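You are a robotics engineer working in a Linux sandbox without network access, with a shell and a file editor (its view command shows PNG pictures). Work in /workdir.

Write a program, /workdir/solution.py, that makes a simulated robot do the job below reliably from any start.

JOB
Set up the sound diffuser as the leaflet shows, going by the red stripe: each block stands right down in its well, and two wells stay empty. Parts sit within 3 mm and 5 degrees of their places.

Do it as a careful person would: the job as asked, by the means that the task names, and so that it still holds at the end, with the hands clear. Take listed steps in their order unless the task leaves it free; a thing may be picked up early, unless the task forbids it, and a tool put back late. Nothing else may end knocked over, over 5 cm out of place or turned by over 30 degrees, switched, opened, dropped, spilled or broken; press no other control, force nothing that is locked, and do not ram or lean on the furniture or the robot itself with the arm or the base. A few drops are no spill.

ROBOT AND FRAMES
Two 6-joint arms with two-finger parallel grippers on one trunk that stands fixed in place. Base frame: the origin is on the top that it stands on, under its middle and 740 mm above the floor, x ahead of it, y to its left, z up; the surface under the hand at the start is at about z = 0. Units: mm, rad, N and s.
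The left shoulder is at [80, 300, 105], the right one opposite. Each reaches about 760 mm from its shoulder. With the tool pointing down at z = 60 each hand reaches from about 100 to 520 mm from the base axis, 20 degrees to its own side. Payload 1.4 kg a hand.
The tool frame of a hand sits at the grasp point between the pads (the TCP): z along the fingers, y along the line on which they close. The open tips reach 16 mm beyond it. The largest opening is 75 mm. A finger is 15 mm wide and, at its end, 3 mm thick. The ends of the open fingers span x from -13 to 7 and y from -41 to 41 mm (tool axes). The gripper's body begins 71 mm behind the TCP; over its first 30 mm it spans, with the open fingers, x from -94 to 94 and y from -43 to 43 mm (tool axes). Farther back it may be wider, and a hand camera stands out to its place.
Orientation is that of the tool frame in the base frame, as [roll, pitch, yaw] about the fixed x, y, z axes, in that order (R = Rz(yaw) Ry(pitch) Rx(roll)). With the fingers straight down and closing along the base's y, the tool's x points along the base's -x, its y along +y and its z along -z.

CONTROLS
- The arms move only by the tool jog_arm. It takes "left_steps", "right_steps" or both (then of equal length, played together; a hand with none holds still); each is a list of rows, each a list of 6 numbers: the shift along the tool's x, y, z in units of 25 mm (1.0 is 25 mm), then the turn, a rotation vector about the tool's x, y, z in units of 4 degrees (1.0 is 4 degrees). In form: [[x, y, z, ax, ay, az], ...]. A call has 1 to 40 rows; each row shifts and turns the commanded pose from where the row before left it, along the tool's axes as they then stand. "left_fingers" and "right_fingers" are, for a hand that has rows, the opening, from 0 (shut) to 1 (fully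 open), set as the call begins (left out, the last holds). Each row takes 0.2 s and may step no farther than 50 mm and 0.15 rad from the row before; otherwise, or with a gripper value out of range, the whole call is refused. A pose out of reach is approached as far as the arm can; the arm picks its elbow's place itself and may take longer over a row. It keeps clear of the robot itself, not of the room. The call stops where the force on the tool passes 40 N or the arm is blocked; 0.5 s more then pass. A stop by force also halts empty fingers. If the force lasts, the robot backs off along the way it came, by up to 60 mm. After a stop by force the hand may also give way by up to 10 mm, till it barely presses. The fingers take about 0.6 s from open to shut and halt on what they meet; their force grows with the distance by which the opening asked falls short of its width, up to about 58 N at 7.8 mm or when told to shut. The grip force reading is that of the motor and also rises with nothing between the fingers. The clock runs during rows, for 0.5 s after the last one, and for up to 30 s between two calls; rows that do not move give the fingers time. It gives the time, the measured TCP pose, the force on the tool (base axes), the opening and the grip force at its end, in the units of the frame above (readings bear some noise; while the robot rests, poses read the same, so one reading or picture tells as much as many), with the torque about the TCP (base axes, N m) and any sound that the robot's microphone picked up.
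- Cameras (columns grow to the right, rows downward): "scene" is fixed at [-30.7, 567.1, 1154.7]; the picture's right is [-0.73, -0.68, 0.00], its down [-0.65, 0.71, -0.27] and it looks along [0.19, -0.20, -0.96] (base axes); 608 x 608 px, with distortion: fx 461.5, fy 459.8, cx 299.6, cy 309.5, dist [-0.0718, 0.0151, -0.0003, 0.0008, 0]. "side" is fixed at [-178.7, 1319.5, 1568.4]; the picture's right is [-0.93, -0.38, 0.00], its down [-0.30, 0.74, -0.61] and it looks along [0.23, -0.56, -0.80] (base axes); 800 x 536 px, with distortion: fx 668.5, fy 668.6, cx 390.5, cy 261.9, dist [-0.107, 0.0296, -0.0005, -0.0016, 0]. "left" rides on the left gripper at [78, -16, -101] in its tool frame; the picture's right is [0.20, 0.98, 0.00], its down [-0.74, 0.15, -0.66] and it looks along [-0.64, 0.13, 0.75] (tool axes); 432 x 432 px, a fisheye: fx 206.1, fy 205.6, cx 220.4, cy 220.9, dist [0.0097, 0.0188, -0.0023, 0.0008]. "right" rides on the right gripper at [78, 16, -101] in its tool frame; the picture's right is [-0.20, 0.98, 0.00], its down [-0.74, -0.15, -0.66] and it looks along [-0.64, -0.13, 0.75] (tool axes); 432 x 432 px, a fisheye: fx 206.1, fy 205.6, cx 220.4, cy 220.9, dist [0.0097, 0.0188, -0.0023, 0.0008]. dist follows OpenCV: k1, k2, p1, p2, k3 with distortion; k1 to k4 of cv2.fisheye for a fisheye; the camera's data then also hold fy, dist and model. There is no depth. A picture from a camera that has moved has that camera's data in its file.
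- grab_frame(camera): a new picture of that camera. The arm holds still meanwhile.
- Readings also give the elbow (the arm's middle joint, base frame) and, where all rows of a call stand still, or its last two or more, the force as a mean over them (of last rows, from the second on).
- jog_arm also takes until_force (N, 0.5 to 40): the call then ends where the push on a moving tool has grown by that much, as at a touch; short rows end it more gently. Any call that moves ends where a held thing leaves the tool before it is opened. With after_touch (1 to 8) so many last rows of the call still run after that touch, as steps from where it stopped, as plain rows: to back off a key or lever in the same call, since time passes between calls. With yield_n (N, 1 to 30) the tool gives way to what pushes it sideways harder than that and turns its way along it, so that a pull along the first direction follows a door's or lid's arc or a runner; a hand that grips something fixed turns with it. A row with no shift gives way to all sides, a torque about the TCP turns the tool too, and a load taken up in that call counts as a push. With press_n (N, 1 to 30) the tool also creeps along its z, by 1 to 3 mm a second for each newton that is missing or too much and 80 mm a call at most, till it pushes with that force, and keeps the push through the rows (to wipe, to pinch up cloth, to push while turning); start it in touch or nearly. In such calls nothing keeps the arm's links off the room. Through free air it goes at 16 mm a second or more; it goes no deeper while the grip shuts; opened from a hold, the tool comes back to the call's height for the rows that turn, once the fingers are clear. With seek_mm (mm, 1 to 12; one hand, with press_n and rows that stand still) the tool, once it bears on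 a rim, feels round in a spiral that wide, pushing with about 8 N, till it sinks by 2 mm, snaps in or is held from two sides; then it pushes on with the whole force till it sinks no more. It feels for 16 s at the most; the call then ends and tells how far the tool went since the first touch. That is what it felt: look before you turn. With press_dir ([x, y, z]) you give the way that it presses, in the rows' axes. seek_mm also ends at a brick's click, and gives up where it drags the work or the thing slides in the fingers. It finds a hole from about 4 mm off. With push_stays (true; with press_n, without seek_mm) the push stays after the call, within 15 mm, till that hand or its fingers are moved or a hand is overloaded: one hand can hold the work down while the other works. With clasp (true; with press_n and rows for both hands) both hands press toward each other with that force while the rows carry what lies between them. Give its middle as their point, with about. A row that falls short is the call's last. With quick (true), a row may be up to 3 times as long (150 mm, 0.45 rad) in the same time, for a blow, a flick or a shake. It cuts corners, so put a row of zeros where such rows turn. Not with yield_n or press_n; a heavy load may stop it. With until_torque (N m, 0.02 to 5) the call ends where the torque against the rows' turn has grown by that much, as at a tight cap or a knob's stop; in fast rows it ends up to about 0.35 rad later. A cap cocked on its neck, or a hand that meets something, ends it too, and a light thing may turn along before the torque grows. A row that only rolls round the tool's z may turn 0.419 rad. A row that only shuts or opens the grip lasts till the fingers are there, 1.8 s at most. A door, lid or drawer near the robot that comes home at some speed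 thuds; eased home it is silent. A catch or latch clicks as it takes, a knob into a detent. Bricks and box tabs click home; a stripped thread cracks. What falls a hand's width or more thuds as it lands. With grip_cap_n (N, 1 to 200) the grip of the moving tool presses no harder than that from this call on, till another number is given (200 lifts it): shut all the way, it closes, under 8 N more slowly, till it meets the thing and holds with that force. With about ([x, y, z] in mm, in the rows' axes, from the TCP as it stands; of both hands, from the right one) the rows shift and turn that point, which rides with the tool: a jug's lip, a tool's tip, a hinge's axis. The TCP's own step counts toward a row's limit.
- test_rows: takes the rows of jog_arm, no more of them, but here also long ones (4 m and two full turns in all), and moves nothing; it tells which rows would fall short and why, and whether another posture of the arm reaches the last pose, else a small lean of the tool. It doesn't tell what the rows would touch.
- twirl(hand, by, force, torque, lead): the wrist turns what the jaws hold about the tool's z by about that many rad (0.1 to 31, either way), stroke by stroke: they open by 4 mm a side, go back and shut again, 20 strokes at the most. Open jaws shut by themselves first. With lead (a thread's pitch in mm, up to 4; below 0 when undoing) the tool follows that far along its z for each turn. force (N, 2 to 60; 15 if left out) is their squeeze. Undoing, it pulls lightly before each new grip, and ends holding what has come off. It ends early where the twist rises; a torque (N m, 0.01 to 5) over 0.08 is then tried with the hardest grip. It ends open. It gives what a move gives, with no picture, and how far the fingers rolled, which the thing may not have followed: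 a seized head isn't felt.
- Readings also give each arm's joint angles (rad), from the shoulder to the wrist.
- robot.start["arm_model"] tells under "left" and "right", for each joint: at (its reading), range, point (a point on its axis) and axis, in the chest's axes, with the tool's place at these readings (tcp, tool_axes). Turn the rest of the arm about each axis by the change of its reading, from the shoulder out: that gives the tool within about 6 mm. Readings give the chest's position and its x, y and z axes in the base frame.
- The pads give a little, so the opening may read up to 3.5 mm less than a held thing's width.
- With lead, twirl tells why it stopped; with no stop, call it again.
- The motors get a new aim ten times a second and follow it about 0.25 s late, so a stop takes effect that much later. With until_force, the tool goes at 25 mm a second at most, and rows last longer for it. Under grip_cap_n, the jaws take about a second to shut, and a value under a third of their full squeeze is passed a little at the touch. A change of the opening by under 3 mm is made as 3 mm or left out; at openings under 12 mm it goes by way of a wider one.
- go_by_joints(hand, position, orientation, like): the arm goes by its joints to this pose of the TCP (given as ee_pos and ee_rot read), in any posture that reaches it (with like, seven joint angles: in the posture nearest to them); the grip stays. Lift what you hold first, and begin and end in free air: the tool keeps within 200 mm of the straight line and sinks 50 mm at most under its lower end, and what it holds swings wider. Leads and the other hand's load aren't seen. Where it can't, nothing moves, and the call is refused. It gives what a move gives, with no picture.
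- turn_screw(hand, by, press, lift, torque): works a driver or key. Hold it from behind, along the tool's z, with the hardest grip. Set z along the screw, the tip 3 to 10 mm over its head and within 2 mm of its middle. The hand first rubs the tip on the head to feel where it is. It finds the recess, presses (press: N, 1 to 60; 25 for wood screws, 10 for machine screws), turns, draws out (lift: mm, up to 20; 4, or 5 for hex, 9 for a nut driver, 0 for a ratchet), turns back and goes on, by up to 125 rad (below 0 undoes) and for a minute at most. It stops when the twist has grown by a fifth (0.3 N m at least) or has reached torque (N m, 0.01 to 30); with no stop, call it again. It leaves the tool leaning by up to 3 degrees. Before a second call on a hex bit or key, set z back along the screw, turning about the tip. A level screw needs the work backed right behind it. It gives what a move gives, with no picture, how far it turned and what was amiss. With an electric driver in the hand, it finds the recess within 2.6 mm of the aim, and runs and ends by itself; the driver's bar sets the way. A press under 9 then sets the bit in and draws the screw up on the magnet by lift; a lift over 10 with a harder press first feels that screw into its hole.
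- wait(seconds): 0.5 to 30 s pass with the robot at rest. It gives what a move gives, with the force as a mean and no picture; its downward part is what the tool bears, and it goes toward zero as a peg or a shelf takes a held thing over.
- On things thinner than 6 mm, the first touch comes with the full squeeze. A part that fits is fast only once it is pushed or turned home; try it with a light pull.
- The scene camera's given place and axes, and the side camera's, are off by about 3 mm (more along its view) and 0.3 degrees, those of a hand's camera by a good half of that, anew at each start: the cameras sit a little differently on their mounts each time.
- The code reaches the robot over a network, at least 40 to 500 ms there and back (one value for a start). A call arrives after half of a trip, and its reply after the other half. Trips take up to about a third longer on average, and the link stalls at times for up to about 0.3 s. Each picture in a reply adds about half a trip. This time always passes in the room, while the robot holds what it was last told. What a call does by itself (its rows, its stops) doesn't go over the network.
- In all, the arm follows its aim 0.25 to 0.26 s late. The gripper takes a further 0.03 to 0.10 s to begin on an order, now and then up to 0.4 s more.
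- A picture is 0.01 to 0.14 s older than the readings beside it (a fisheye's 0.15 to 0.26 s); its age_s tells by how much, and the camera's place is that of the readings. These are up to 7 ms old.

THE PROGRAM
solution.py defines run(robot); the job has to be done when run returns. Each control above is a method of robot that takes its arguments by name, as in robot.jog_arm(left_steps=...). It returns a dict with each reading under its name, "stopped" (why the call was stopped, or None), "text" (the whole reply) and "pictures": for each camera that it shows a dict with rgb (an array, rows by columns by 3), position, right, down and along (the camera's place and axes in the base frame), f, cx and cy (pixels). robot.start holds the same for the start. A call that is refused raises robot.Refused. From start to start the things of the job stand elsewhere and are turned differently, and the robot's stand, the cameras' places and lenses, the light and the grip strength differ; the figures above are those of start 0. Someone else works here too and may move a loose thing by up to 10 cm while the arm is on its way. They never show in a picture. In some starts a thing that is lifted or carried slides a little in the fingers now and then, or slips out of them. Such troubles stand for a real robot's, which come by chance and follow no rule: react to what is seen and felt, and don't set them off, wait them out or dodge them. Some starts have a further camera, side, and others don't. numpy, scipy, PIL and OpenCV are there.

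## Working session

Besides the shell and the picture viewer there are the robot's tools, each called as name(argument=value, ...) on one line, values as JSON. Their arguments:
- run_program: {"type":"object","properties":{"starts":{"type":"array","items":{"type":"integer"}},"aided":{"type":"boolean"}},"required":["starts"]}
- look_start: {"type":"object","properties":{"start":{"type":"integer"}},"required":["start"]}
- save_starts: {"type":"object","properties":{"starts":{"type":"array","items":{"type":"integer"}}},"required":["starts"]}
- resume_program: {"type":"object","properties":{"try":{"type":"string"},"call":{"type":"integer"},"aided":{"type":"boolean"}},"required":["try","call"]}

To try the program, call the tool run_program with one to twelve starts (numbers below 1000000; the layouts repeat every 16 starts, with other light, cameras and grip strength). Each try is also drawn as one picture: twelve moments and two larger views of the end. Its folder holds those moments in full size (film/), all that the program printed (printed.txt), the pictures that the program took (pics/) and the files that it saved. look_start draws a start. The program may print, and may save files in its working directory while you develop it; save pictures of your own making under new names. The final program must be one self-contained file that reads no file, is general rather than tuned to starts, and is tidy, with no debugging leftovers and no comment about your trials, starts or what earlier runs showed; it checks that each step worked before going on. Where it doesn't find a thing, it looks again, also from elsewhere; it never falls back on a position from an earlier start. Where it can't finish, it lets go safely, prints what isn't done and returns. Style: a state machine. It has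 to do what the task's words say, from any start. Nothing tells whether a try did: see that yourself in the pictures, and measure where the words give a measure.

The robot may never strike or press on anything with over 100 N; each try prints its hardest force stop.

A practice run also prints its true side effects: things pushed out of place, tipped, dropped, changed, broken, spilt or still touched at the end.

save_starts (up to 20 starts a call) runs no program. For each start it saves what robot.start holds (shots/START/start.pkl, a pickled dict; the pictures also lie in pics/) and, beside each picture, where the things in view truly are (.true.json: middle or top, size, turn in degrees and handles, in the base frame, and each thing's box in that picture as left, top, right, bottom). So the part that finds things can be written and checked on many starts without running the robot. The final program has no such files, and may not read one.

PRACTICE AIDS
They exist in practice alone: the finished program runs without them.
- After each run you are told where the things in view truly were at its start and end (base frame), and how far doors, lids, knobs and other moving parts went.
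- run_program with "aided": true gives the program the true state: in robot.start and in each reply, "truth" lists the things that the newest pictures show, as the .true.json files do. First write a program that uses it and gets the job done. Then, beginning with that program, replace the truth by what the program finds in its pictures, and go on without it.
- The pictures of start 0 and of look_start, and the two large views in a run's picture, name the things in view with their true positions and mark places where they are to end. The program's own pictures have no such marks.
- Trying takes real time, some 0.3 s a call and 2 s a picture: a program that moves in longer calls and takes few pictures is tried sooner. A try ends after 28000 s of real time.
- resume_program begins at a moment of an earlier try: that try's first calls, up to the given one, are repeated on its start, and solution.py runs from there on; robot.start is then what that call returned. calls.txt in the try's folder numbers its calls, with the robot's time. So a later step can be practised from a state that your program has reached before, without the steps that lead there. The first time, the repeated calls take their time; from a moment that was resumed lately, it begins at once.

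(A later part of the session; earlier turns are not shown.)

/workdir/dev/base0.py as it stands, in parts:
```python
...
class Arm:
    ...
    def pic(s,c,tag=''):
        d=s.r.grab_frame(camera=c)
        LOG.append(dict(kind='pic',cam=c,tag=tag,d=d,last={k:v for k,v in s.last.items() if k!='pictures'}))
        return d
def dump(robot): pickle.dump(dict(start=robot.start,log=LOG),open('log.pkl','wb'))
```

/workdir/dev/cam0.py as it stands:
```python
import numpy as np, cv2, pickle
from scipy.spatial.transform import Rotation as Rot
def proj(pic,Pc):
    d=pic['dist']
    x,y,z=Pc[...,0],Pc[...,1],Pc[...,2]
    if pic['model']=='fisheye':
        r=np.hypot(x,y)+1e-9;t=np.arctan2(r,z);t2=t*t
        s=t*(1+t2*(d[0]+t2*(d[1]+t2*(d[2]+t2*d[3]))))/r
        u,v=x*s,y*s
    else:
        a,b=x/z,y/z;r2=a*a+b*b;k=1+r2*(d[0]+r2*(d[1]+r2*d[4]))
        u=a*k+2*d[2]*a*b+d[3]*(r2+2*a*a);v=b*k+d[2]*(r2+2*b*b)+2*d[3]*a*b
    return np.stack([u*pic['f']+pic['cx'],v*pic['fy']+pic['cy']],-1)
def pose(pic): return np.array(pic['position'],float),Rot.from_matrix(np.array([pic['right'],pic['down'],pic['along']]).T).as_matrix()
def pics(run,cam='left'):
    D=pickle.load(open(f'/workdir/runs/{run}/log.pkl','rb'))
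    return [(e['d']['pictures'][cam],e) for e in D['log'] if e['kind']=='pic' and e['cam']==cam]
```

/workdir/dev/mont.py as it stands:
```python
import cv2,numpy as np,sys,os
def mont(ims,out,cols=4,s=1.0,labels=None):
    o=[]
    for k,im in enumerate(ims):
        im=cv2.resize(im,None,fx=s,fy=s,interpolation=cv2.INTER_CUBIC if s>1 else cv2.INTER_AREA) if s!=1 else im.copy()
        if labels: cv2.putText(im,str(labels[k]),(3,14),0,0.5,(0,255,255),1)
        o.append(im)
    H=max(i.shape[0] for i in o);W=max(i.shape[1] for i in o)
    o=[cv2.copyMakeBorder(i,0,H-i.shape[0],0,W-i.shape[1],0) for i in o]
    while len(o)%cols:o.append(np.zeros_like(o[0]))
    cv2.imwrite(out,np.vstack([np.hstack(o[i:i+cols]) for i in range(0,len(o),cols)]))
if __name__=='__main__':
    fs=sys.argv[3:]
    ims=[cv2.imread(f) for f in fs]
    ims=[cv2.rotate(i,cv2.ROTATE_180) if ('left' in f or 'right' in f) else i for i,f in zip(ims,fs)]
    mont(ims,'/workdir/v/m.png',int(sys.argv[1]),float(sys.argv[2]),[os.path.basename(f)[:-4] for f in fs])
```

View /workdir/v/m.png

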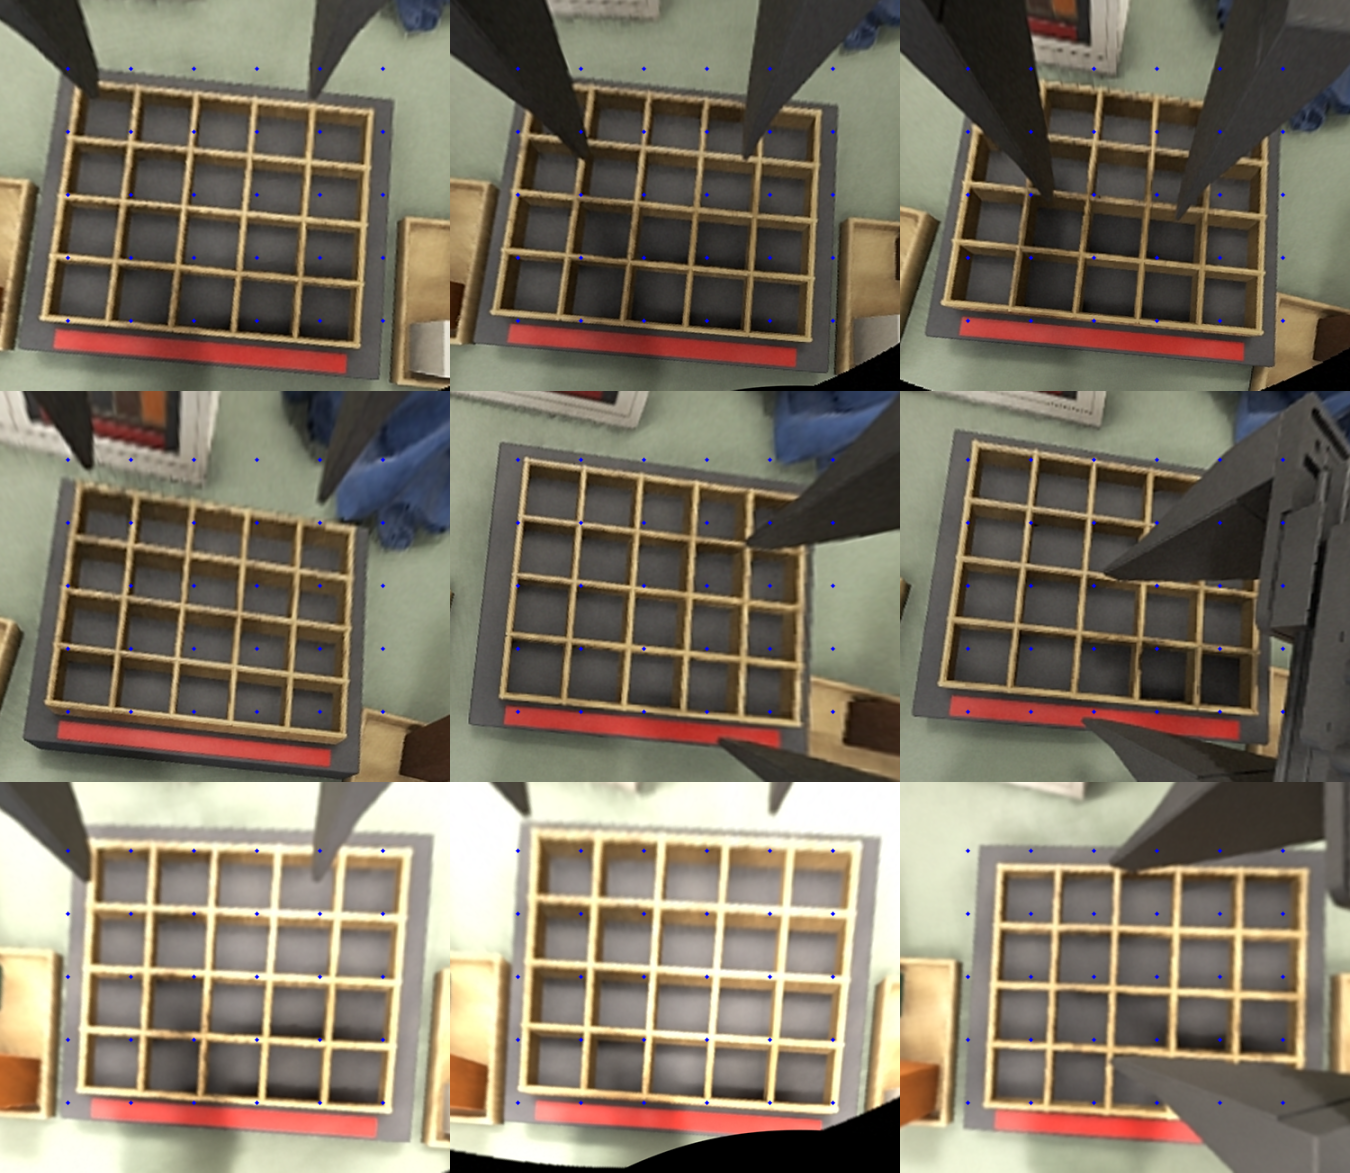

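```bash
cd /workdir; cat > /tmp/a.py <<'EOF'
import sys;sys.path.insert(0,'dev')
from cam0 import *;from mont import mont
from scipy.optimize import least_squares
P=pics('004_start10')
def un(u,v,ox=0): return np.array([431-((u-ox+.5)/1.8-.5),431-((v+.5)/1.8-.5)])
# frame coords: x away from stripe, y left
obs=[]
rows=[[(101,535),(186,567),(293,597),(412,621),(528,635),(627,635)],[(144,453),(223,475),(318,497),(423,516),(525,527),(612,531)],[(187,390),(259,405),(340,418),(431,432),(519,444),(593,451)]]
for i,r in enumerate(rows):
    for j,q in enumerate(r): obs.append((0,('g',i,j),un(*q)))
obs+=[(0,('g',4,2),un(372,313)),(0,('g',4,3),un(439,321))]
obs+=[(0,('b',-1,1),un(67,575)),(0,('b',-1,-1),un(651,679)),(0,('s',0,1),un(113,561)),(0,('s',1,1),un(104,585)),(0,('s',0,-1),un(605,651)),(0,('s',1,-1),un(606,682))]
g={(0,0):(1200,636),(1,0):(1114,613),(2,0):(1038,591),(3,0):(974,569),(4,0):(924,549),(0,1):(1213,552),(1,1):(1126,536),(2,1):(1048,520),(3,1):(983,503),(4,1):(932,487),(0,2):(1224,462),(1,2):(1138,453),(2,2):(1061,442),(0,3):(1233,377),(1,3):(1151,371),(0,4):(1238,303),(1,4):(1161,300),(0,5):(1241,243),(1,5):(1170,242)}
for (i,j),q in g.items(): obs.append((1,('g',i,j),un(*q,778)))
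obs+=[(1,('b',-1,1),un(1238,666,778)),(1,('b',1,1),un(914,566,778)),(1,('s',0,1),un(1215,621,778)),(1,('s',1,1),un(1236,626,778)),(1,('s',0,-1),un(1253,259,778)),(1,('s',1,-1),un(1273,260,778))]
im=[P[3][0],P[12][0]]
def pt(k,g):
    if k[0]=='g': return np.array([(k[1]-2)*g[0]+g[5],(2.5-k[2])*g[0],38])
    if k[0]=='b': return np.array([105*k[1],125*k[2],g[1]])
    return np.array([g[2+k[1]],g[4]*k[2],g[1]+.3])
def res(x):
    r=[]
    for n,k,uv in obs:
        p,R=pose(im[n]);a=Rot.from_euler('z',-8,degrees=True).as_matrix();p=a@(p-[307,254,0])+x[6+6*n:9+6*n];R=Rot.from_rotvec(x[9+6*n:12+6*n]).as_matrix()@a@R
        r.append(proj(im[n],(pt(k,x)-p)@R)-uv)
    return np.concatenate(r)
s=least_squares(res,np.r_[42,22,-90,-100,100,0,np.zeros(12)]);print(s.x.round(2),s.fun.std())
a=P[3][0]['rgb'][::-1,::-1,::-1][250:390,190:380];b=P[2][0]['rgb'][::-1,::-1,::-1][180:320,190:380]
mont([a,b],'v/m.png',2,4)
EOF
python3 /tmp/a.py
```

```text
[ 4.1480e+01  2.4030e+01 -8.9880e+01 -1.0179e+02  1.0251e+02  3.5000e-01
 -1.1130e+01 -7.2600e+00 -1.5200e+00 -4.0000e-02 -9.0000e-02  9.0000e-02
 -2.6470e+01  1.9700e+00 -4.6100e+00 -8.0000e-02 -9.0000e-02  9.0000e-02] 0.8971380078568258
```

View /workdir/v/m.png

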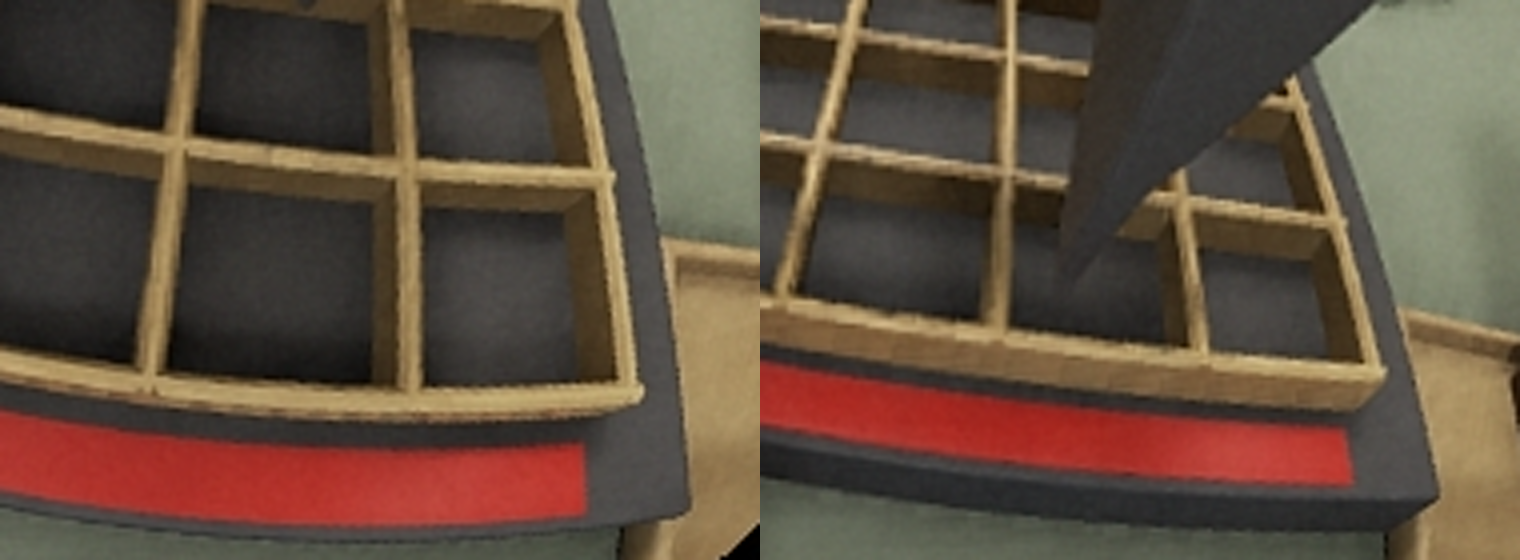

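```bash
cd /workdir; cat > /tmp/a.py <<'EOF'
import sys;sys.path.insert(0,'dev')
from cam0 import *;from mont import mont
from scipy.optimize import least_squares
for i in range(16):
    d=pickle.load(open(f'shots/{i}/start.pkl','rb'));pic=d['pictures']['left'];p,R=pose(pic)
    Rt=Rot.from_euler('xyz',d['left_ee_rot']).as_matrix()
    print(i,pic['f'],pic['cx'],(Rt.T@(p-d['left_ee_pos'])).round(1),(Rt.T@R).round(3)[:,2],pic['rgb'][100:200,150:250].reshape(-1,3).mean(0).round())
P=pics('004_start10');pic,e=P[3];p,R=pose(pic);d=e['last']
Rt=Rot.from_euler('xyz',d['left_ee_rot']).as_matrix();pc=Rt.T@(p-d['left_ee_pos']);Rc=Rt.T@R
def un(u,v,ox=0): return np.array([431-((u-ox+.5)/1.8-.5),431-((v+.5)/1.8-.5)])
for n,s,o in [('tip',1,[(281,415),(326,427),(376,437)]),('outer',1,[(162,235),(212,222),(283,222)]),('innerfront',1,[(213,238),(277,240),(356,246)]),('innerback',1,[(307,243),(350,243)]),('knee',1,[(188,315),(238,315)]),
  ('tip',-1,[(482,455),(432,445),(380,437)]),('outer',-1,[(631,298),(563,280),(479,262)]),('innerfront',-1,[(555,283),(478,268),(388,256)]),('innerback',-1,[(515,225),(453,220)])]:
    r=least_squares(lambda x:np.concatenate([proj(pic,(x+[0,s*w/2,0]-pc)@Rc)-un(*q) for q,w in zip(o,[75,38,0])]),[0,0,-30]);print(n,r.x.round(1),r.fun.std().round(1))
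fs=[f'runs/004_start10/pics/0{k}_left.png' for k in (54,61,65,69)]+[f'runs/004_start10/pics/0{k}_right.png' for k in (49,60,64,68)]
mont([cv2.imread(f)[::-1,::-1] for f in fs],'v/m.png',4,0.9)
EOF
python3 /tmp/a.py
```

```text
0 206.1 220.4 [  77.7  -16.  -100.9] [-0.643  0.132  0.754] [164. 165. 144.]
1 206.1 220.4 [  77.7  -16.3 -100.5] [-0.643  0.134  0.754] [128. 123. 105.]
2 206.1 220.4 [  77.7  -16.2 -100.5] [-0.642  0.133  0.755] [122. 128. 113.]
3 206.1 220.4 [  77.5  -16.  -101. ] [-0.642  0.131  0.755] [137. 139. 126.]
4 206.1 220.4 [  77.9  -15.7 -100.8] [-0.644  0.132  0.754] [92. 92. 76.]
5 206.1 220.4 [  77.8  -15.7 -100.8] [-0.644  0.133  0.753] [103. 105.  90.]
6 206.1 220.4 [  77.8  -16.3 -100.8] [-0.643  0.133  0.754] [131. 128. 109.]
7 206.1 220.4 [  77.8  -16.2 -100.5] [-0.642  0.132  0.755] [148. 149. 126.]
8 206.1 220.4 [  77.   -16.  -100.7] [-0.642  0.132  0.755] [125. 132. 115.]
9 206.1 220.4 [  77.9  -16.1 -100.8] [-0.643  0.135  0.754] [122. 132. 117.]
10 206.1 220.4 [  77.7  -16.  -100.6] [-0.643  0.132  0.754] [126. 129. 110.]
11 206.1 220.4 [  77.7  -16.1 -100.6] [-0.644  0.131  0.754] [117. 113.  95.]
12 206.1 220.4 [  77.5  -15.9 -100.8] [-0.643  0.133  0.754] [106. 111.  99.]
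13 206.1 220.4 [  77.4  -16.2 -100.7] [-0.642  0.135  0.755] [123. 122. 113.]
14 206.1 220.4 [  77.9  -15.9 -100.7] [-0.644  0.132  0.754] [135. 141. 129.]
15 206.1 220.4 [  77.6  -16.1 -100.8] [-0.642  0.132  0.755] [102. 104.  89.]
tip [ 7.4 -0.4 13.1] 0.7
outer [  6.   21.3 -65. ] 2.1
innerfront [  6.9   3.7 -61.5] 0.4
innerback [-51.7   3.8 -28.8] 0.6
knee [  8.   20.9 -36.4] 1.0
tip [ 7.7 -1.8 13.5] 0.4
outer [  5.6 -23.5 -59.6] 0.9
innerfront [  6.7  -3.7 -59.2] 0.7
innerback [-27.3   2.3 -55.6] 0.9
```

View /workdir/v/m.png

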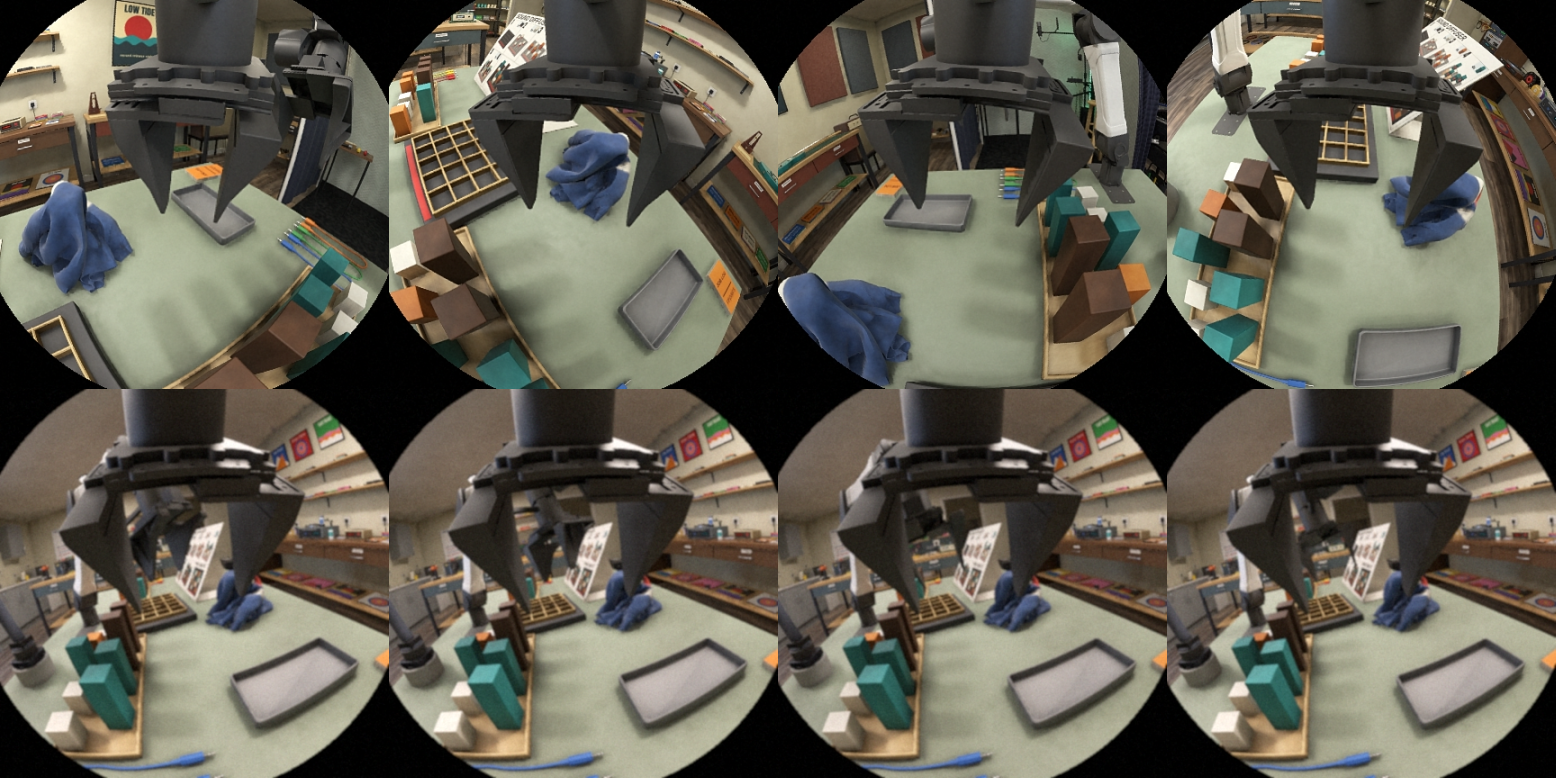

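```bash
cd /workdir; cat > src/p0_head.py <<'EOF'
"""Sets up the sound diffuser as its leaflet shows.

The left hand reads the plan from the leaflet, calibrates its own joints on the
frame's grid and then sets the blocks in the leaflet's order, short ones first.
Every grasp and every insertion is guided and checked by fitting box models of
the things to the pictures. The job itself is the state machine at the end.

Units: mm, rad, N. Poses are 4 x 4 matrices in the base frame.
"""
import itertools

import cv2
import numpy as np
from scipy import ndimage
from scipy.optimize import linear_sum_assignment
from scipy.spatial.transform import Rotation

DEG = np.pi / 180

# The kit. The frame's x axis points away from its red stripe, its y axis to the left.
SIDE = 36.0
LENGTH = {"white": 45.0, "orange": 70.0, "teal": 95.0, "brown": 120.0}
ORDER = sorted(LENGTH, key=LENGTH.get)
ROWS, COLS, EMPTY_WELLS = 4, 5, 2
PITCH, WALL = 41.5, 3.5
FLOOR_Z, RIM_Z = 24.0, 39.0
FRAME_HALF = (105.0, 125.0)
STRIPE_X, STRIPE_HALF = -96.0, (6.0, 103.0)
TRAY_FLOOR_Z, TRAY_RIM_Z = 5.0, 15.0

# How each material looks on a face that points up, in neutral light (RGB).
PAINT = {
    "table": (150, 160, 135), "wood": (190, 160, 105), "slate": (70, 68, 68),
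    "red": (185, 45, 42), "white": (215, 210, 200), "orange": (210, 125, 55),
    "teal": (55, 140, 135), "brown": (110, 78, 62),
}
MATERIALS = list(PAINT)
SIDE_SHADE = 0.6


# ---------------------------------------------------------------- geometry

def turn(vector):
    return Rotation.from_rotvec(vector).as_matrix()


def turn_of(matrix):
    return Rotation.from_matrix(matrix).as_rotvec()


def pose(position=(0, 0, 0), axes=None):
    out = np.eye(4)
    out[:3, 3] = position
    if axes is not None:
        out[:3, :3] = axes
    return out


def level_pose(x, y, z, yaw):
    return pose((x, y, z), turn((0, 0, yaw)))


def inverse(T):
    return pose(-T[:3, :3].T @ T[:3, 3], T[:3, :3].T)


def apply(T, points):
    return np.asarray(points, float) @ T[:3, :3].T + T[:3, 3]


def shifted(T, offset):
    return pose(T[:3, 3] + offset, T[:3, :3])


def nudged(T, twist):
    """T shifted by twist[:3] and turned about its own origin by twist[3:] (base axes)."""
    return pose(T[:3, 3] + twist[:3], turn(twist[3:]) @ T[:3, :3])


def twist_between(A, B):
    return np.r_[B[:3, 3] - A[:3, 3], turn_of(B[:3, :3] @ A[:3, :3].T)]


def yaw_of(T):
    return np.arctan2(T[1, 0], T[0, 0])


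def tilt_of(T):
    return np.arccos(min(1.0, abs(T[2, 2])))


def wrap(angle, period=2 * np.pi):
    return (angle + period / 2) % period - period / 2


def norm(vectors):
    return np.linalg.norm(vectors, axis=-1)


def spread(across, up, tilt, yaw):
    """Covariance of a twist, from its deviations in mm and degrees."""
    return np.diag(np.square([across, across, up, tilt * DEG, tilt * DEG, yaw * DEG]))


CORNERS = np.array(list(itertools.product((-1.0, 1.0), repeat=3)))


class Body:
    """A rigid thing made of boxes, each given as (pose in the thing, half size, material)."""

    def __init__(self, kind, place, parts):
        self.kind, self.pose, self.parts = kind, place, parts

    @property
    def centre(self):
        return self.pose[:3, 3]

    def at(self, place):
        return Body(self.kind, place, self.parts)

    def boxes(self):
        return [(self.pose @ local, half, material) for local, half, material in self.parts]

    def corners(self):
        return np.vstack([apply(T, CORNERS * half) for T, half, _ in self.boxes()])


def slab(x, y, half_x, half_y, low, high, material):
    return pose((x, y, (low + high) / 2)), np.array([half_x, half_y, (high - low) / 2]), material


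def make_block(kind, place):
    half = LENGTH[kind] / 2
    return Body(kind, place, [slab(0, 0, SIDE / 2, SIDE / 2, -half, half, kind)])


def make_frame(place):
    parts = [slab(0, 0, *FRAME_HALF, 0, FLOOR_Z, "slate"),
             slab(STRIPE_X, 0, *STRIPE_HALF, FLOOR_Z, FLOOR_Z + 0.4, "red")]
    eaves = RIM_Z - WALL / 2
    walls = [level_pose((i - ROWS / 2) * PITCH, 0, 0, np.pi / 2) for i in range(ROWS + 1)]
    walls += [level_pose(0, (j - COLS / 2) * PITCH, 0, 0) for j in range(COLS + 1)]
    for wall, wells in zip(walls, [COLS] * (ROWS + 1) + [ROWS] * (COLS + 1)):
        half = (wells * PITCH + WALL) / 2
        local, size, _ = slab(0, 0, half, WALL / 2, FLOOR_Z, eaves, "wood")
        ridge = pose((0, 0, eaves), turn((np.pi / 4, 0, 0)))
        parts += [(wall @ local, size, "wood"),
                  (wall @ ridge, np.array([half, WALL / 8 ** 0.5, WALL / 8 ** 0.5]), "wood")]
    return Body("frame", place, parts)


def well_pose(well, z):
    """Pose over a well in the frame. Row 0 lies at the stripe, column 0 at the left."""
    row, col = well
    return pose(((row - (ROWS - 1) / 2) * PITCH, ((COLS - 1) / 2 - col) * PITCH, z))

EOF
cat > src/p1_view.py <<'EOF'

# ---------------------------------------------------------------- pictures

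# One finger as seen from the hand camera (tool frame, y from the pad), and the gripper's body.
FINGER_HULL = np.array([(8, -1, 15), (8, 3, 15), (0, -1, 15), (9, 23, -36), (8, 24, -66),
                        (8, 0, -66), (-60, 0, -50), (-60, 24, -66)], float)
PALM_HULL = np.array(list(itertools.product((-94.0, 8.0), (-62.0, 62.0), (-150.0, -55.0))))


class View:
    """A picture with its camera."""

    def __init__(self, picture):
        self.rgb = np.asarray(picture["rgb"], np.float32)
        self.focal = np.array([picture["f"], picture.get("fy", picture["f"])], float)
        self.middle = np.array([picture["cx"], picture["cy"]], float)
        self.dist = np.r_[np.asarray(picture.get("dist", ()), float), np.zeros(5)]
        self.fisheye = picture.get("model") == "fisheye"
        axes = np.array([picture["right"], picture["down"], picture["along"]], float).T
        self.pose = pose(picture["position"], Rotation.from_matrix(axes).as_matrix())
        self.light = np.ones(3)
        self.usable = np.ones(self.rgb.shape[:2], np.uint8)
        if self.fisheye:
            self.usable[norm(self.pixels() - self.middle) > 1.13 * self.focal[0]] = 0

    def pixels(self, step=1):
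        rows, cols = self.usable.shape
        return np.stack(np.meshgrid(np.arange(0.0, cols, step), np.arange(0.0, rows, step)), -1)

    def _stretch(self, angle):
        k, square = self.dist, angle * angle
        return 1 + square * (k[0] + square * (k[1] + square * (k[2] + square * k[3])))

    def _distort(self, flat):
        k, a, b = self.dist, flat[..., 0], flat[..., 1]
        square = np.minimum(a * a + b * b, 2.0)
        radial = 1 + square * (k[0] + square * (k[1] + square * k[4]))
        return np.stack([a * radial + 2 * k[2] * a * b + k[3] * (square + 2 * a * a),
                         b * radial + 2 * k[3] * a * b + k[2] * (square + 2 * b * b)], -1)

    def project(self, points):
        local = (np.asarray(points, float) - self.pose[:3, 3]) @ self.pose[:3, :3]
        if self.fisheye:
            off = norm(local[..., :2]) + 1e-9
            angle = np.arctan2(off, local[..., 2])
            flat = local[..., :2] * (angle * self._stretch(angle) / off)[..., None]
        else:
            flat = self._distort(local[..., :2] / np.maximum(local[..., 2:], 1.0))
        return flat * self.focal + self.middle

    def rays(self, pixels):
        seen = (np.asarray(pixels, float) - self.middle) / self.focal
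        if self.fisheye:
            angle = radius = norm(seen) + 1e-9
            for _ in range(6):
                angle = radius / self._stretch(np.minimum(angle, 1.5))
            local = np.concatenate([seen * (np.sin(angle) / radius)[..., None],
                                    np.cos(angle)[..., None]], -1)
        else:
            flat = seen
            for _ in range(6):
                flat = flat + seen - self._distort(flat)
            local = np.concatenate([flat, np.ones_like(flat[..., :1])], -1)
            local /= norm(local)[..., None]
        return local @ self.pose[:3, :3].T

    def on_level(self, pixels, z):
        """Where the rays through these pixels meet the level plane at height z."""
        rays, eye = self.rays(pixels), self.pose[:3, 3]
        return eye + rays * (z - eye[2]) / np.minimum(rays[..., 2:], -1e-3)

    def shows(self, pixels):
        return sample(self.usable, pixels, cv2.INTER_NEAREST) > 0

    def mask_hull(self, points, margin):
        """Marks the picture as unusable where the convex hull of these points covers it."""
        share = np.linspace(0, 1, 5)[:, None]
        cover = np.zeros_like(self.usable)
        for a, b, c in itertools.combinations(points, 3):
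            outline = np.vstack([p + share * (q - p) for p, q in ((a, b), (b, c), (c, a))])
            cv2.fillPoly(cover, [np.rint(self.project(outline)).astype(np.int32)], 1)
        self.usable[cv2.dilate(cover, np.ones((2 * margin + 1,) * 2, np.uint8)) > 0] = 0

    def mask_gripper(self, tool, opening):
        self.mask_hull(apply(tool, PALM_HULL), 2)
        for side in (-1, 1):
            self.mask_hull(apply(tool, (FINGER_HULL + (0, opening / 2, 0)) * (1, side, 1)), 2)


def sample(image, pixels, how=cv2.INTER_LINEAR):
    flat = np.asarray(pixels, np.float32).reshape(-1, 2)
    padded = np.zeros((len(flat) // 1000 + 1, 1000, 2), np.float32)
    padded.reshape(-1, 2)[:len(flat)] = np.clip(flat, -9, 9999)
    values = cv2.remap(image, padded, None, how).reshape(-1, *image.shape[2:])[:len(flat)]
    return values.reshape(np.shape(pixels)[:-1] + image.shape[2:])


class Scene:
    """The faces of some bodies, for ray casting. The last two are the table and the unknown."""

    def __init__(self, bodies):
        self.boxes = [box for body in bodies for box in body.boxes()]
        owners = [i for i, body in enumerate(bodies) for _ in body.parts]
        materials = [MATERIALS.index(material) for _, _, material in self.boxes]
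        self.owner = np.r_[np.repeat(owners, 6), -1, -2].astype(int)
        self.material = np.r_[np.repeat(materials, 6), 0, 0].astype(int)
        self.normal = np.vstack([np.vstack([T[:3, :3].T, -T[:3, :3].T]) for T, _, _ in self.boxes]
                                + [[(0, 0, 1), (0, 0, 1)]])

    def cast(self, eye, rays):
        """The face that each ray meets first, and how far off."""
        flat = rays.reshape(-1, 3).astype(np.float32)
        depth = eye[2] / np.maximum(-flat[:, 2], 1e-3) + 20
        face = len(self.owner) - 1 - (flat[:, 2] < -0.25)
        for k, (T, half, _) in enumerate(self.boxes):
            towards = apply(T, CORNERS * half) - eye
            towards /= norm(towards)[:, None]
            axis = towards.mean(0) / norm(towards.mean(0))
            near = np.flatnonzero(flat @ axis.astype(np.float32) >= (towards @ axis).min() - 1e-5)
            local = T[:3, :3].T.astype(np.float32) @ flat[near].T
            slope = 1 / np.where(np.abs(local) < 1e-7, 1e-7, local)
            middle = (T[:3, :3].T @ (T[:3, 3] - eye)).astype(np.float32)[:, None] * slope
            width = half.astype(np.float32)[:, None] * np.abs(slope)
            entries = middle - width
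            entry = entries.max(0)
            hit = np.flatnonzero((entry < (middle + width).min(0)) & (entry > 0)
                                 & (entry < depth[near] - 0.01))
            which = entries[:, hit].argmax(0)
            depth[near[hit]] = entry[hit]
            face[near[hit]] = 6 * k + which + 3 * (local[which, hit] > 0)
        return face.reshape(rays.shape[:-1]), depth.reshape(rays.shape[:-1])

    def render(self, view, step):
        return self.cast(view.pose[:3, 3], view.rays(view.pixels(step)))[0]

    def colours(self, view, learn):
        """The colour of every face: as painted or, with learn, as the picture shows it."""
        shade = SIDE_SHADE + (1 - SIDE_SHADE) * np.clip(1.3 * self.normal[:, 2], 0, 1)
        colours = np.array(list(PAINT.values()))[self.material] * shade[:, None] * view.light
        if learn:
            faces = self.render(view, 2)
            inner = ndimage.minimum_filter(faces, 3) == ndimage.maximum_filter(faces, 3)
            inner &= view.usable[::2, ::2] > 0
            faces, seen = faces[inner], view.rgb[::2, ::2][inner]
            for face in np.flatnonzero(np.bincount(faces, minlength=1) >= 5):
                colours[face] = np.median(seen[faces == face], 0)
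        return np.minimum(colours, 255).astype(np.float32)


# ---------------------------------------------------------------- fitting models to edges

PROFILE_STEP = 0.5
PROFILE_HALF = 7


class Edges:
    """Points on the visible edges of bodies.

    For each, match holds how well the picture fits the expected profile across the edge when
    that is shifted by each of shifts (pixels).
    """

    def __init__(self, view, bodies, others=(), reach=6, learn=True, spacing=5.0):
        scene, eye = Scene(list(bodies) + list(others)), view.pose[:3, 3]
        points, along, owner = self._candidates(view, bodies, spacing)
        pixel = view.project(points)
        tangent = view.project(points + along) - pixel
        normal = tangent[:, ::-1] * (1, -1) / (norm(tangent)[:, None] + 1e-9)
        distance = norm(points - eye)
        keep = scene.cast(eye, (points - eye) / distance[:, None])[1] > distance - 0.6
        for side in (-1, 0, 1):
            keep &= view.shows(pixel + normal * side * PROFILE_HALF * PROFILE_STEP)
        self.points, self.owner = points[keep], owner[keep]
        self.pixel, self.normal = pixel[keep], normal[keep]
        self.gradient = np.stack([((view.project(self.points + step) - self.pixel)
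                                   * self.normal).sum(1) for step in np.eye(3)], 1)
        steps = int(reach / PROFILE_STEP)
        self.shifts = np.arange(-steps, steps + 1) * PROFILE_STEP
        self.match = np.zeros((len(self.points), len(self.shifts)))
        self.contrast = np.zeros(len(self.points))
        if len(self.points):
            self._correlate(view, scene, learn, steps)

    @staticmethod
    def _candidates(view, bodies, spacing):
        eye = view.pose[:3, 3]
        points, along, owner = [np.zeros((0, 3))], [np.zeros((0, 3))], []
        for index, body in enumerate(bodies):
            for T, half, _ in body.boxes():
                for start, end in box_edges(T, half, eye):
                    length = norm(np.diff(view.project([start, end]), axis=0))[0]
                    count = int(min(length, 400) / spacing)
                    share = (np.arange(count)[:, None] + 0.75) / (count + 0.5)
                    points.append(start + share * (end - start))
                    along.append(np.tile((end - start) / norm(end - start), (count, 1)))
                    owner += [index] * count
        return np.vstack(points), np.vstack(along), np.array(owner, int)

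    def _across(self, offsets):
        return self.pixel[:, None] + self.normal[:, None] * offsets[None, :, None]

    def _correlate(self, view, scene, learn, steps):
        fine = np.arange(-2 * PROFILE_HALF - 4, 2 * PROFILE_HALF + 4) + 0.5
        faces = scene.cast(view.pose[:3, 3], view.rays(self._across(fine * PROFILE_STEP / 2)))[0]
        model = ndimage.gaussian_filter1d(scene.colours(view, learn)[faces], 3.2, 1, mode="nearest")
        model = (model[:, 3:-3:2] + model[:, 4:-2:2]) / 2
        model -= model.mean(1, keepdims=True)
        size = model.shape[1]
        pixels = self._across(np.arange(-steps - PROFILE_HALF, steps + PROFILE_HALF + 1)
                              * PROFILE_STEP)
        slide = np.lib.stride_tricks.sliding_window_view
        seen = slide(sample(view.rgb, pixels), size, 1)
        seen = seen - seen.mean(3, keepdims=True)
        model_power = np.square(model).sum((1, 2))[:, None]
        floor = np.maximum(0.015 * model_power, 3 * size * 1.5)
        seen_power = np.square(seen).sum((2, 3)) + floor
        match = np.einsum("nscl,nlc->ns", seen, model) / np.sqrt(seen_power * model_power + 1e-6)
        self.contrast = np.sqrt(model_power[:, 0] / (3 * size))
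        self.match = match * slide(view.shows(pixels), size, 1).all(2)
        self.match[self.contrast < 2] = 0

    def jacobian(self, origin):
        """Shift of each point across its edge for a twist about origin."""
        return np.hstack([self.gradient, np.cross(self.points - origin, self.gradient)])

    def support(self, shifts, slack):
        """Summed match for each row of candidate shifts, each allowed to be off by slack."""
        score = np.clip((self.match - 0.6) / 0.35, 0, 1) ** 2
        score = ndimage.maximum_filter1d(score, 2 * int(slack / PROFILE_STEP) + 1, 1)
        score = np.pad(score, ((0, 0), (1, 1)))
        index = np.rint((shifts - self.shifts[0]) / PROFILE_STEP).astype(int) + 1
        return score[np.arange(len(score)), np.clip(index, 0, score.shape[1] - 1)].sum(-1)

    def nearest(self, expected, width):
        """The best matching shift near the expected one, with a weight from 0 to 1."""
        left, middle, right = self.match[:, :-2], self.match[:, 1:-1], self.match[:, 2:]
        shifts = self.shifts[1:-1]
        merit = middle - 0.05 * np.square((shifts - expected[:, None]) / width)
        merit[(middle < left) | (middle <= right) | (middle < 0.6)] = -np.inf
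        at = np.arange(len(merit)), merit.argmax(1)
        bend = np.minimum(left[at] - 2 * middle[at] + right[at], -1e-6)
        found = shifts[at[1]] + PROFILE_STEP * np.clip((left[at] - right[at]) / (2 * bend), -1, 1)
        weight = np.clip((middle[at] - 0.6) / 0.3, 0, 1) * np.isfinite(merit[at])
        return found, weight * np.clip(1 - np.square((found - expected) / (2.5 * width)), 0, 1) ** 2


class Fit:
    """Moves bodies and the camera, within their spreads, till the edges lie on the picture's.

    loose pairs each body to be matched with the covariance of its pose (None if it is known);
    others only hide things. Afterwards share and count tell how much of each body's edges
    was found.
    """

    EDGE_NOISE = 0.9

    def __init__(self, view, loose, others=(), camera=None, reaches=(6, 3), search=0):
        self.view, self.others = view, others
        self.bodies = [body for body, _ in loose]
        self.free = [(thing, thing.pose, cov) for thing, cov in [(view, camera)] + list(loose)
                     if cov is not None]
        for number, reach in enumerate(reaches):
            self._improve(reach, search if number == 0 else 0)

    def _improve(self, reach, search):
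        edges = Edges(self.view, self.bodies, self.others, reach, learn=reach <= 6,
                      spacing=5.0 if self.view.fisheye else 2.5)
        size = 6 * len(self.free)
        J, prior, moved = np.zeros((len(edges.points), size)), np.zeros((size, size)), np.zeros(size)
        for k, (thing, start, cov) in enumerate(self.free):
            part = slice(6 * k, 6 * k + 6)
            sign = -1 if thing is self.view else (edges.owner == self.bodies.index(thing))[:, None]
            J[:, part] = sign * edges.jacobian(thing.pose[:3, 3])
            prior[part, part] = np.linalg.inv(cov)
            moved[part] = twist_between(start, thing.pose)
        step = np.zeros(size)
        if search:
            step[:6] = self._search(edges, J[:, :6], self.free[0][2], search)
        for width in np.geomspace(2.0 if search else reach / 2, 0.7, 8):
            found, weight = edges.nearest(J @ step, width)
            weighted = J.T * weight / max(self.EDGE_NOISE, width) ** 2
            self.information = weighted @ J + prior
            step = np.linalg.solve(self.information, weighted @ found - prior @ moved)
        for k, (thing, _, _) in enumerate(self.free):
            thing.pose = nudged(thing.pose, step[6 * k:6 * k + 6])
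        self.edges, self.error = edges, found - J @ step
        self.good = (weight > 0.2) & (np.abs(self.error) < 1.0)

    @staticmethod
    def _search(edges, J, cov, tries):
        """The twist with the most support, by rounds of ever narrower random guesses."""
        random, root = np.random.default_rng(0), np.linalg.cholesky(cov)
        best = np.zeros((1, 6))
        for scale, slack, kept in ((1.2, 2.0, 40), (0.4, 1.5, 20), (0.15, 1.0, 10), (0.06, 0.5, 1)):
            guesses = best[random.integers(len(best), size=tries)]
            guesses = np.vstack([best, guesses + scale * random.standard_normal((tries, 6))])
            merit = edges.support(guesses @ (J @ root).T, slack) - 0.3 * np.square(guesses).sum(1)
            best = guesses[np.argsort(-merit)[:kept]]
        return root @ best[0]

    def _of(self, body):
        return (self.edges.owner == self.bodies.index(body)) & (self.edges.contrast >= 3)

    def count(self, body):
        return int(self.good[self._of(body)].sum())

    def share(self, body):
        return self.count(body) / max(1, self._of(body).sum())

    def covariance(self, thing):
        k = 6 * [free for free, _, _ in self.free].index(thing)
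        return np.linalg.inv(self.information)[k:k + 6, k:k + 6]

EOF
cat > dev/lib.py <<'EOF'
import glob,sys,pickle,time,json,os
os.environ.setdefault('OMP_NUM_THREADS','1');os.environ.setdefault('OPENBLAS_NUM_THREADS','1')
sys.path.insert(0,'/workdir/dev')
for _f in sorted(glob.glob('/workdir/src/p*.py')): exec(compile(open(_f).read(),_f,'exec'))
from mont import mont
np.set_printoptions(suppress=True,precision=2,linewidth=170)
def logpics(run,cam='left'):
    D=pickle.load(open(f'/workdir/runs/{run}/log.pkl','rb'))
    return [(e['d']['pictures'][cam],e) for e in D['log'] if e['kind']=='pic' and e['cam']==cam],D
def rd(d,h='left'): return pose(d[h+'_ee_pos'],Rotation.from_euler('xyz',d[h+'_ee_rot']).as_matrix())
def draw(view,bodies=(),fit=None,s=2,crop=None):
    im=view.rgb[...,::-1].astype(np.uint8).copy();im[view.usable==0]=(im[view.usable==0]*[1,.6,.6]).astype(np.uint8)
    im=cv2.resize(im,None,fx=s,fy=s,interpolation=cv2.INTER_CUBIC)
    def P(p): return tuple(int(v) for v in np.rint(((np.clip(p,-2000,2000)+.5)*s-.5)*16))
    if bodies:
        e=Edges(view,bodies,reach=1,learn=False,spacing=2.5)
        for p in e.pixel: cv2.circle(im,P(p),10,(255,0,255),-1,cv2.LINE_AA,4)
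    if fit:
        e=fit.edges
        for p,g in zip(e.pixel,fit.good): cv2.circle(im,P(p),14,(0,255,0) if g else (0,0,255),-1,cv2.LINE_AA,4)
    if crop is not None: im=im[int(crop[1]*s):int(crop[3]*s),int(crop[0]*s):int(crop[2]*s)]
    return im[::-1,::-1].copy() if view.fisheye else im
EOF
python3 - <<'EOF'
s=open('/workdir/src/p1_view.py').read()
s=s.replace('''class Edges:
''','''def box_edges(T, half, eye):
    """The edges of a box that face the eye; of a thin rod or a low wall only the telling ones."""
    local_eye = apply(inverse(T), eye)
    for axis in range(3):
        a, b = (axis + 1) % 3, (axis + 2) % 3
        if half[axis] < 5:
            continue
        for sign_a, sign_b in itertools.product((-1, 1), repeat=2):
            if sign_a * local_eye[a] < half[a] and sign_b * local_eye[b] < half[b]:
                continue
            middle = T[:3, a] * sign_a * half[a] + T[:3, b] * sign_b * half[b]
            if max(half[a], half[b]) < 2 and middle[2] < 1:
                continue
            if half.min() < 2 and half[2] > 2 and middle[2] > 1:
                continue
            if half[2] < 1 and middle[2] < 0:
                continue
            yield T[:3, 3] + middle + np.outer((-1, 1), T[:3, axis] * half[axis])


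class Edges:
''',1)
open('/workdir/src/p1_view.py','w').write(s)
EOF
cat > /tmp/a.py <<'EOF'
exec(open('dev/lib.py').read())
out=[];ims=[]
for run in ('004_start10','003_start0'):
  P,D=logpics(run)
  for k,(pic,e) in enumerate(P[:18 if '10' in run else 12]):
    t0=time.time()
    v=View(pic);v.mask_gripper(rd(e['last']),e['last']['left_width']);p0=v.pose.copy()
    t=e['d']['truth'][0];fr=make_frame(level_pose(t['centre'][0],t['centre'][1],0,(t['yaw']+90)*DEG))
    if '10' in run: v.pose=nudged(v.pose,np.array([-15,-4,-3,-.06,-.09,.09]))
    else: v.light=np.ones(3)*1.5
    f=Fit(v,[(fr,None)],camera=spread(6,4,2.5,2.5),reaches=(35,8,4,3),search=3000)
    tw=twist_between(p0,v.pose)
    print(run,k,tw[:3],tw[3:]/DEG,f.count(fr),round(f.share(fr),2),f.error[f.good].std().round(2),round(time.time()-t0,1))
    out.append((run,k,v.pose,fr.pose,f.share(fr)))
    if k in(3,10):ims.append(draw(v,fit=f))
pickle.dump(out,open('v/fits.pkl','wb'))
mont(ims,'v/m.png',2,0.85)
EOF
python3 /tmp/a.py
```

```text
004_start10 0 [-11.29  -9.98  -3.05] [-1.3  -5.64  5.26] 655 0.82 0.32 0.3
004_start10 1 [ -9.3  -10.5   -1.51] [-1.25 -5.52  5.19] 674 0.76 0.3 0.3
004_start10 2 [ -9.83 -11.49  -2.45] [-1.45 -5.27  5.53] 508 0.87 0.5 0.2
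004_start10 3 [-10.5  -11.55  -3.36] [-1.09 -5.36  5.37] 664 0.77 0.34 0.3
004_start10 4 [-13.97 -13.59  -4.2 ] [-2.01 -4.96  5.82] 685 0.74 0.37 0.3
004_start10 5 [-7.47 -6.   -2.62] [-0.02 -5.72  5.01] 666 0.77 0.35 0.3
004_start10 6 [-11.66 -12.4    0.68] [-3.11 -5.58  4.96] 683 0.86 0.39 0.2
004_start10 7 [-12.83 -12.2    0.61] [-2.97 -5.76  4.63] 647 0.88 0.37 0.2
004_start10 8 [-13.04  -9.74   0.57] [-2.59 -6.    4.65] 582 0.88 0.34 0.2
004_start10 9 [-21.56  -8.26  -5.97] [-2.34 -5.72  5.63] 639 0.89 0.34 0.2
004_start10 10 [-25.52   0.07  -1.54] [-3.27 -5.28  5.71] 616 0.85 0.39 0.2
004_start10 11 [-30.7   -2.77  -6.78] [-4.   -6.92  5.32] 507 0.87 0.32 0.2
004_start10 12 [-28.81  -3.5   -6.29] [-3.73 -6.49  5.33] 510 0.82 0.42 0.2
004_start10 13 [-12.29 -11.78  -4.36] [-1.13 -5.75  5.22] 608 0.89 0.33 0.2
004_start10 14 [-1.74 -5.14  5.9 ] [ 0.24 -5.83  5.23] 623 0.83 0.39 0.2
004_start10 15 [-8.49  7.92  2.85] [ 1.89 -4.06  5.04] 615 0.85 0.38 0.2
004_start10 16 [-12.24 -11.45  -3.6 ] [-1.16 -5.61  5.75] 618 0.91 0.32 0.2
004_start10 17 [ -9.71 -15.32  -0.37] [-2.17 -4.91  5.55] 663 0.88 0.32 0.2
003_start0 0 [12.86 -7.06 -0.76] [1.55 3.34 3.98] 585 0.9 0.31 0.2
003_start0 1 [ 5.47 -7.03 -1.27] [2.8  1.39 3.82] 613 0.81 0.39 0.2
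003_start0 2 [ 6.55 -6.76  0.66] [2.99 1.82 3.78] 659 0.77 0.34 0.2
003_start0 3 [ 5.3  -7.12 -2.81] [3.2  1.15 3.84] 524 0.68 0.47 0.2
003_start0 4 [ 5.45 -6.34 -1.24] [1.58 1.95 4.25] 608 0.71 0.42 0.3
003_start0 5 [ 4.16 -7.59 -1.14] [1.44 1.77 4.03] 562 0.87 0.35 0.2
003_start0 6 [-1.72 -4.63  1.35] [2.77 0.75 3.97] 641 0.8 0.39 0.2
003_start0 7 [-5.57  1.48  2.68] [2.82 0.62 3.94] 621 0.84 0.44 0.2
003_start0 8 [-2.14 -2.36  2.39] [ 3.49 -2.33  2.52] 443 0.85 0.34 0.2
003_start0 9 [ 4.46 -7.55 -1.54] [2.97 1.27 3.37] 612 0.81 0.39 0.2
003_start0 10 [10.49 -2.41 -8.16] [3.05 1.93 3.37] 561 0.74 0.48 0.3
003_start0 11 [ 7.41 -6.12 -1.25] [0.39 2.04 3.82] 549 0.83 0.38 0.2
```

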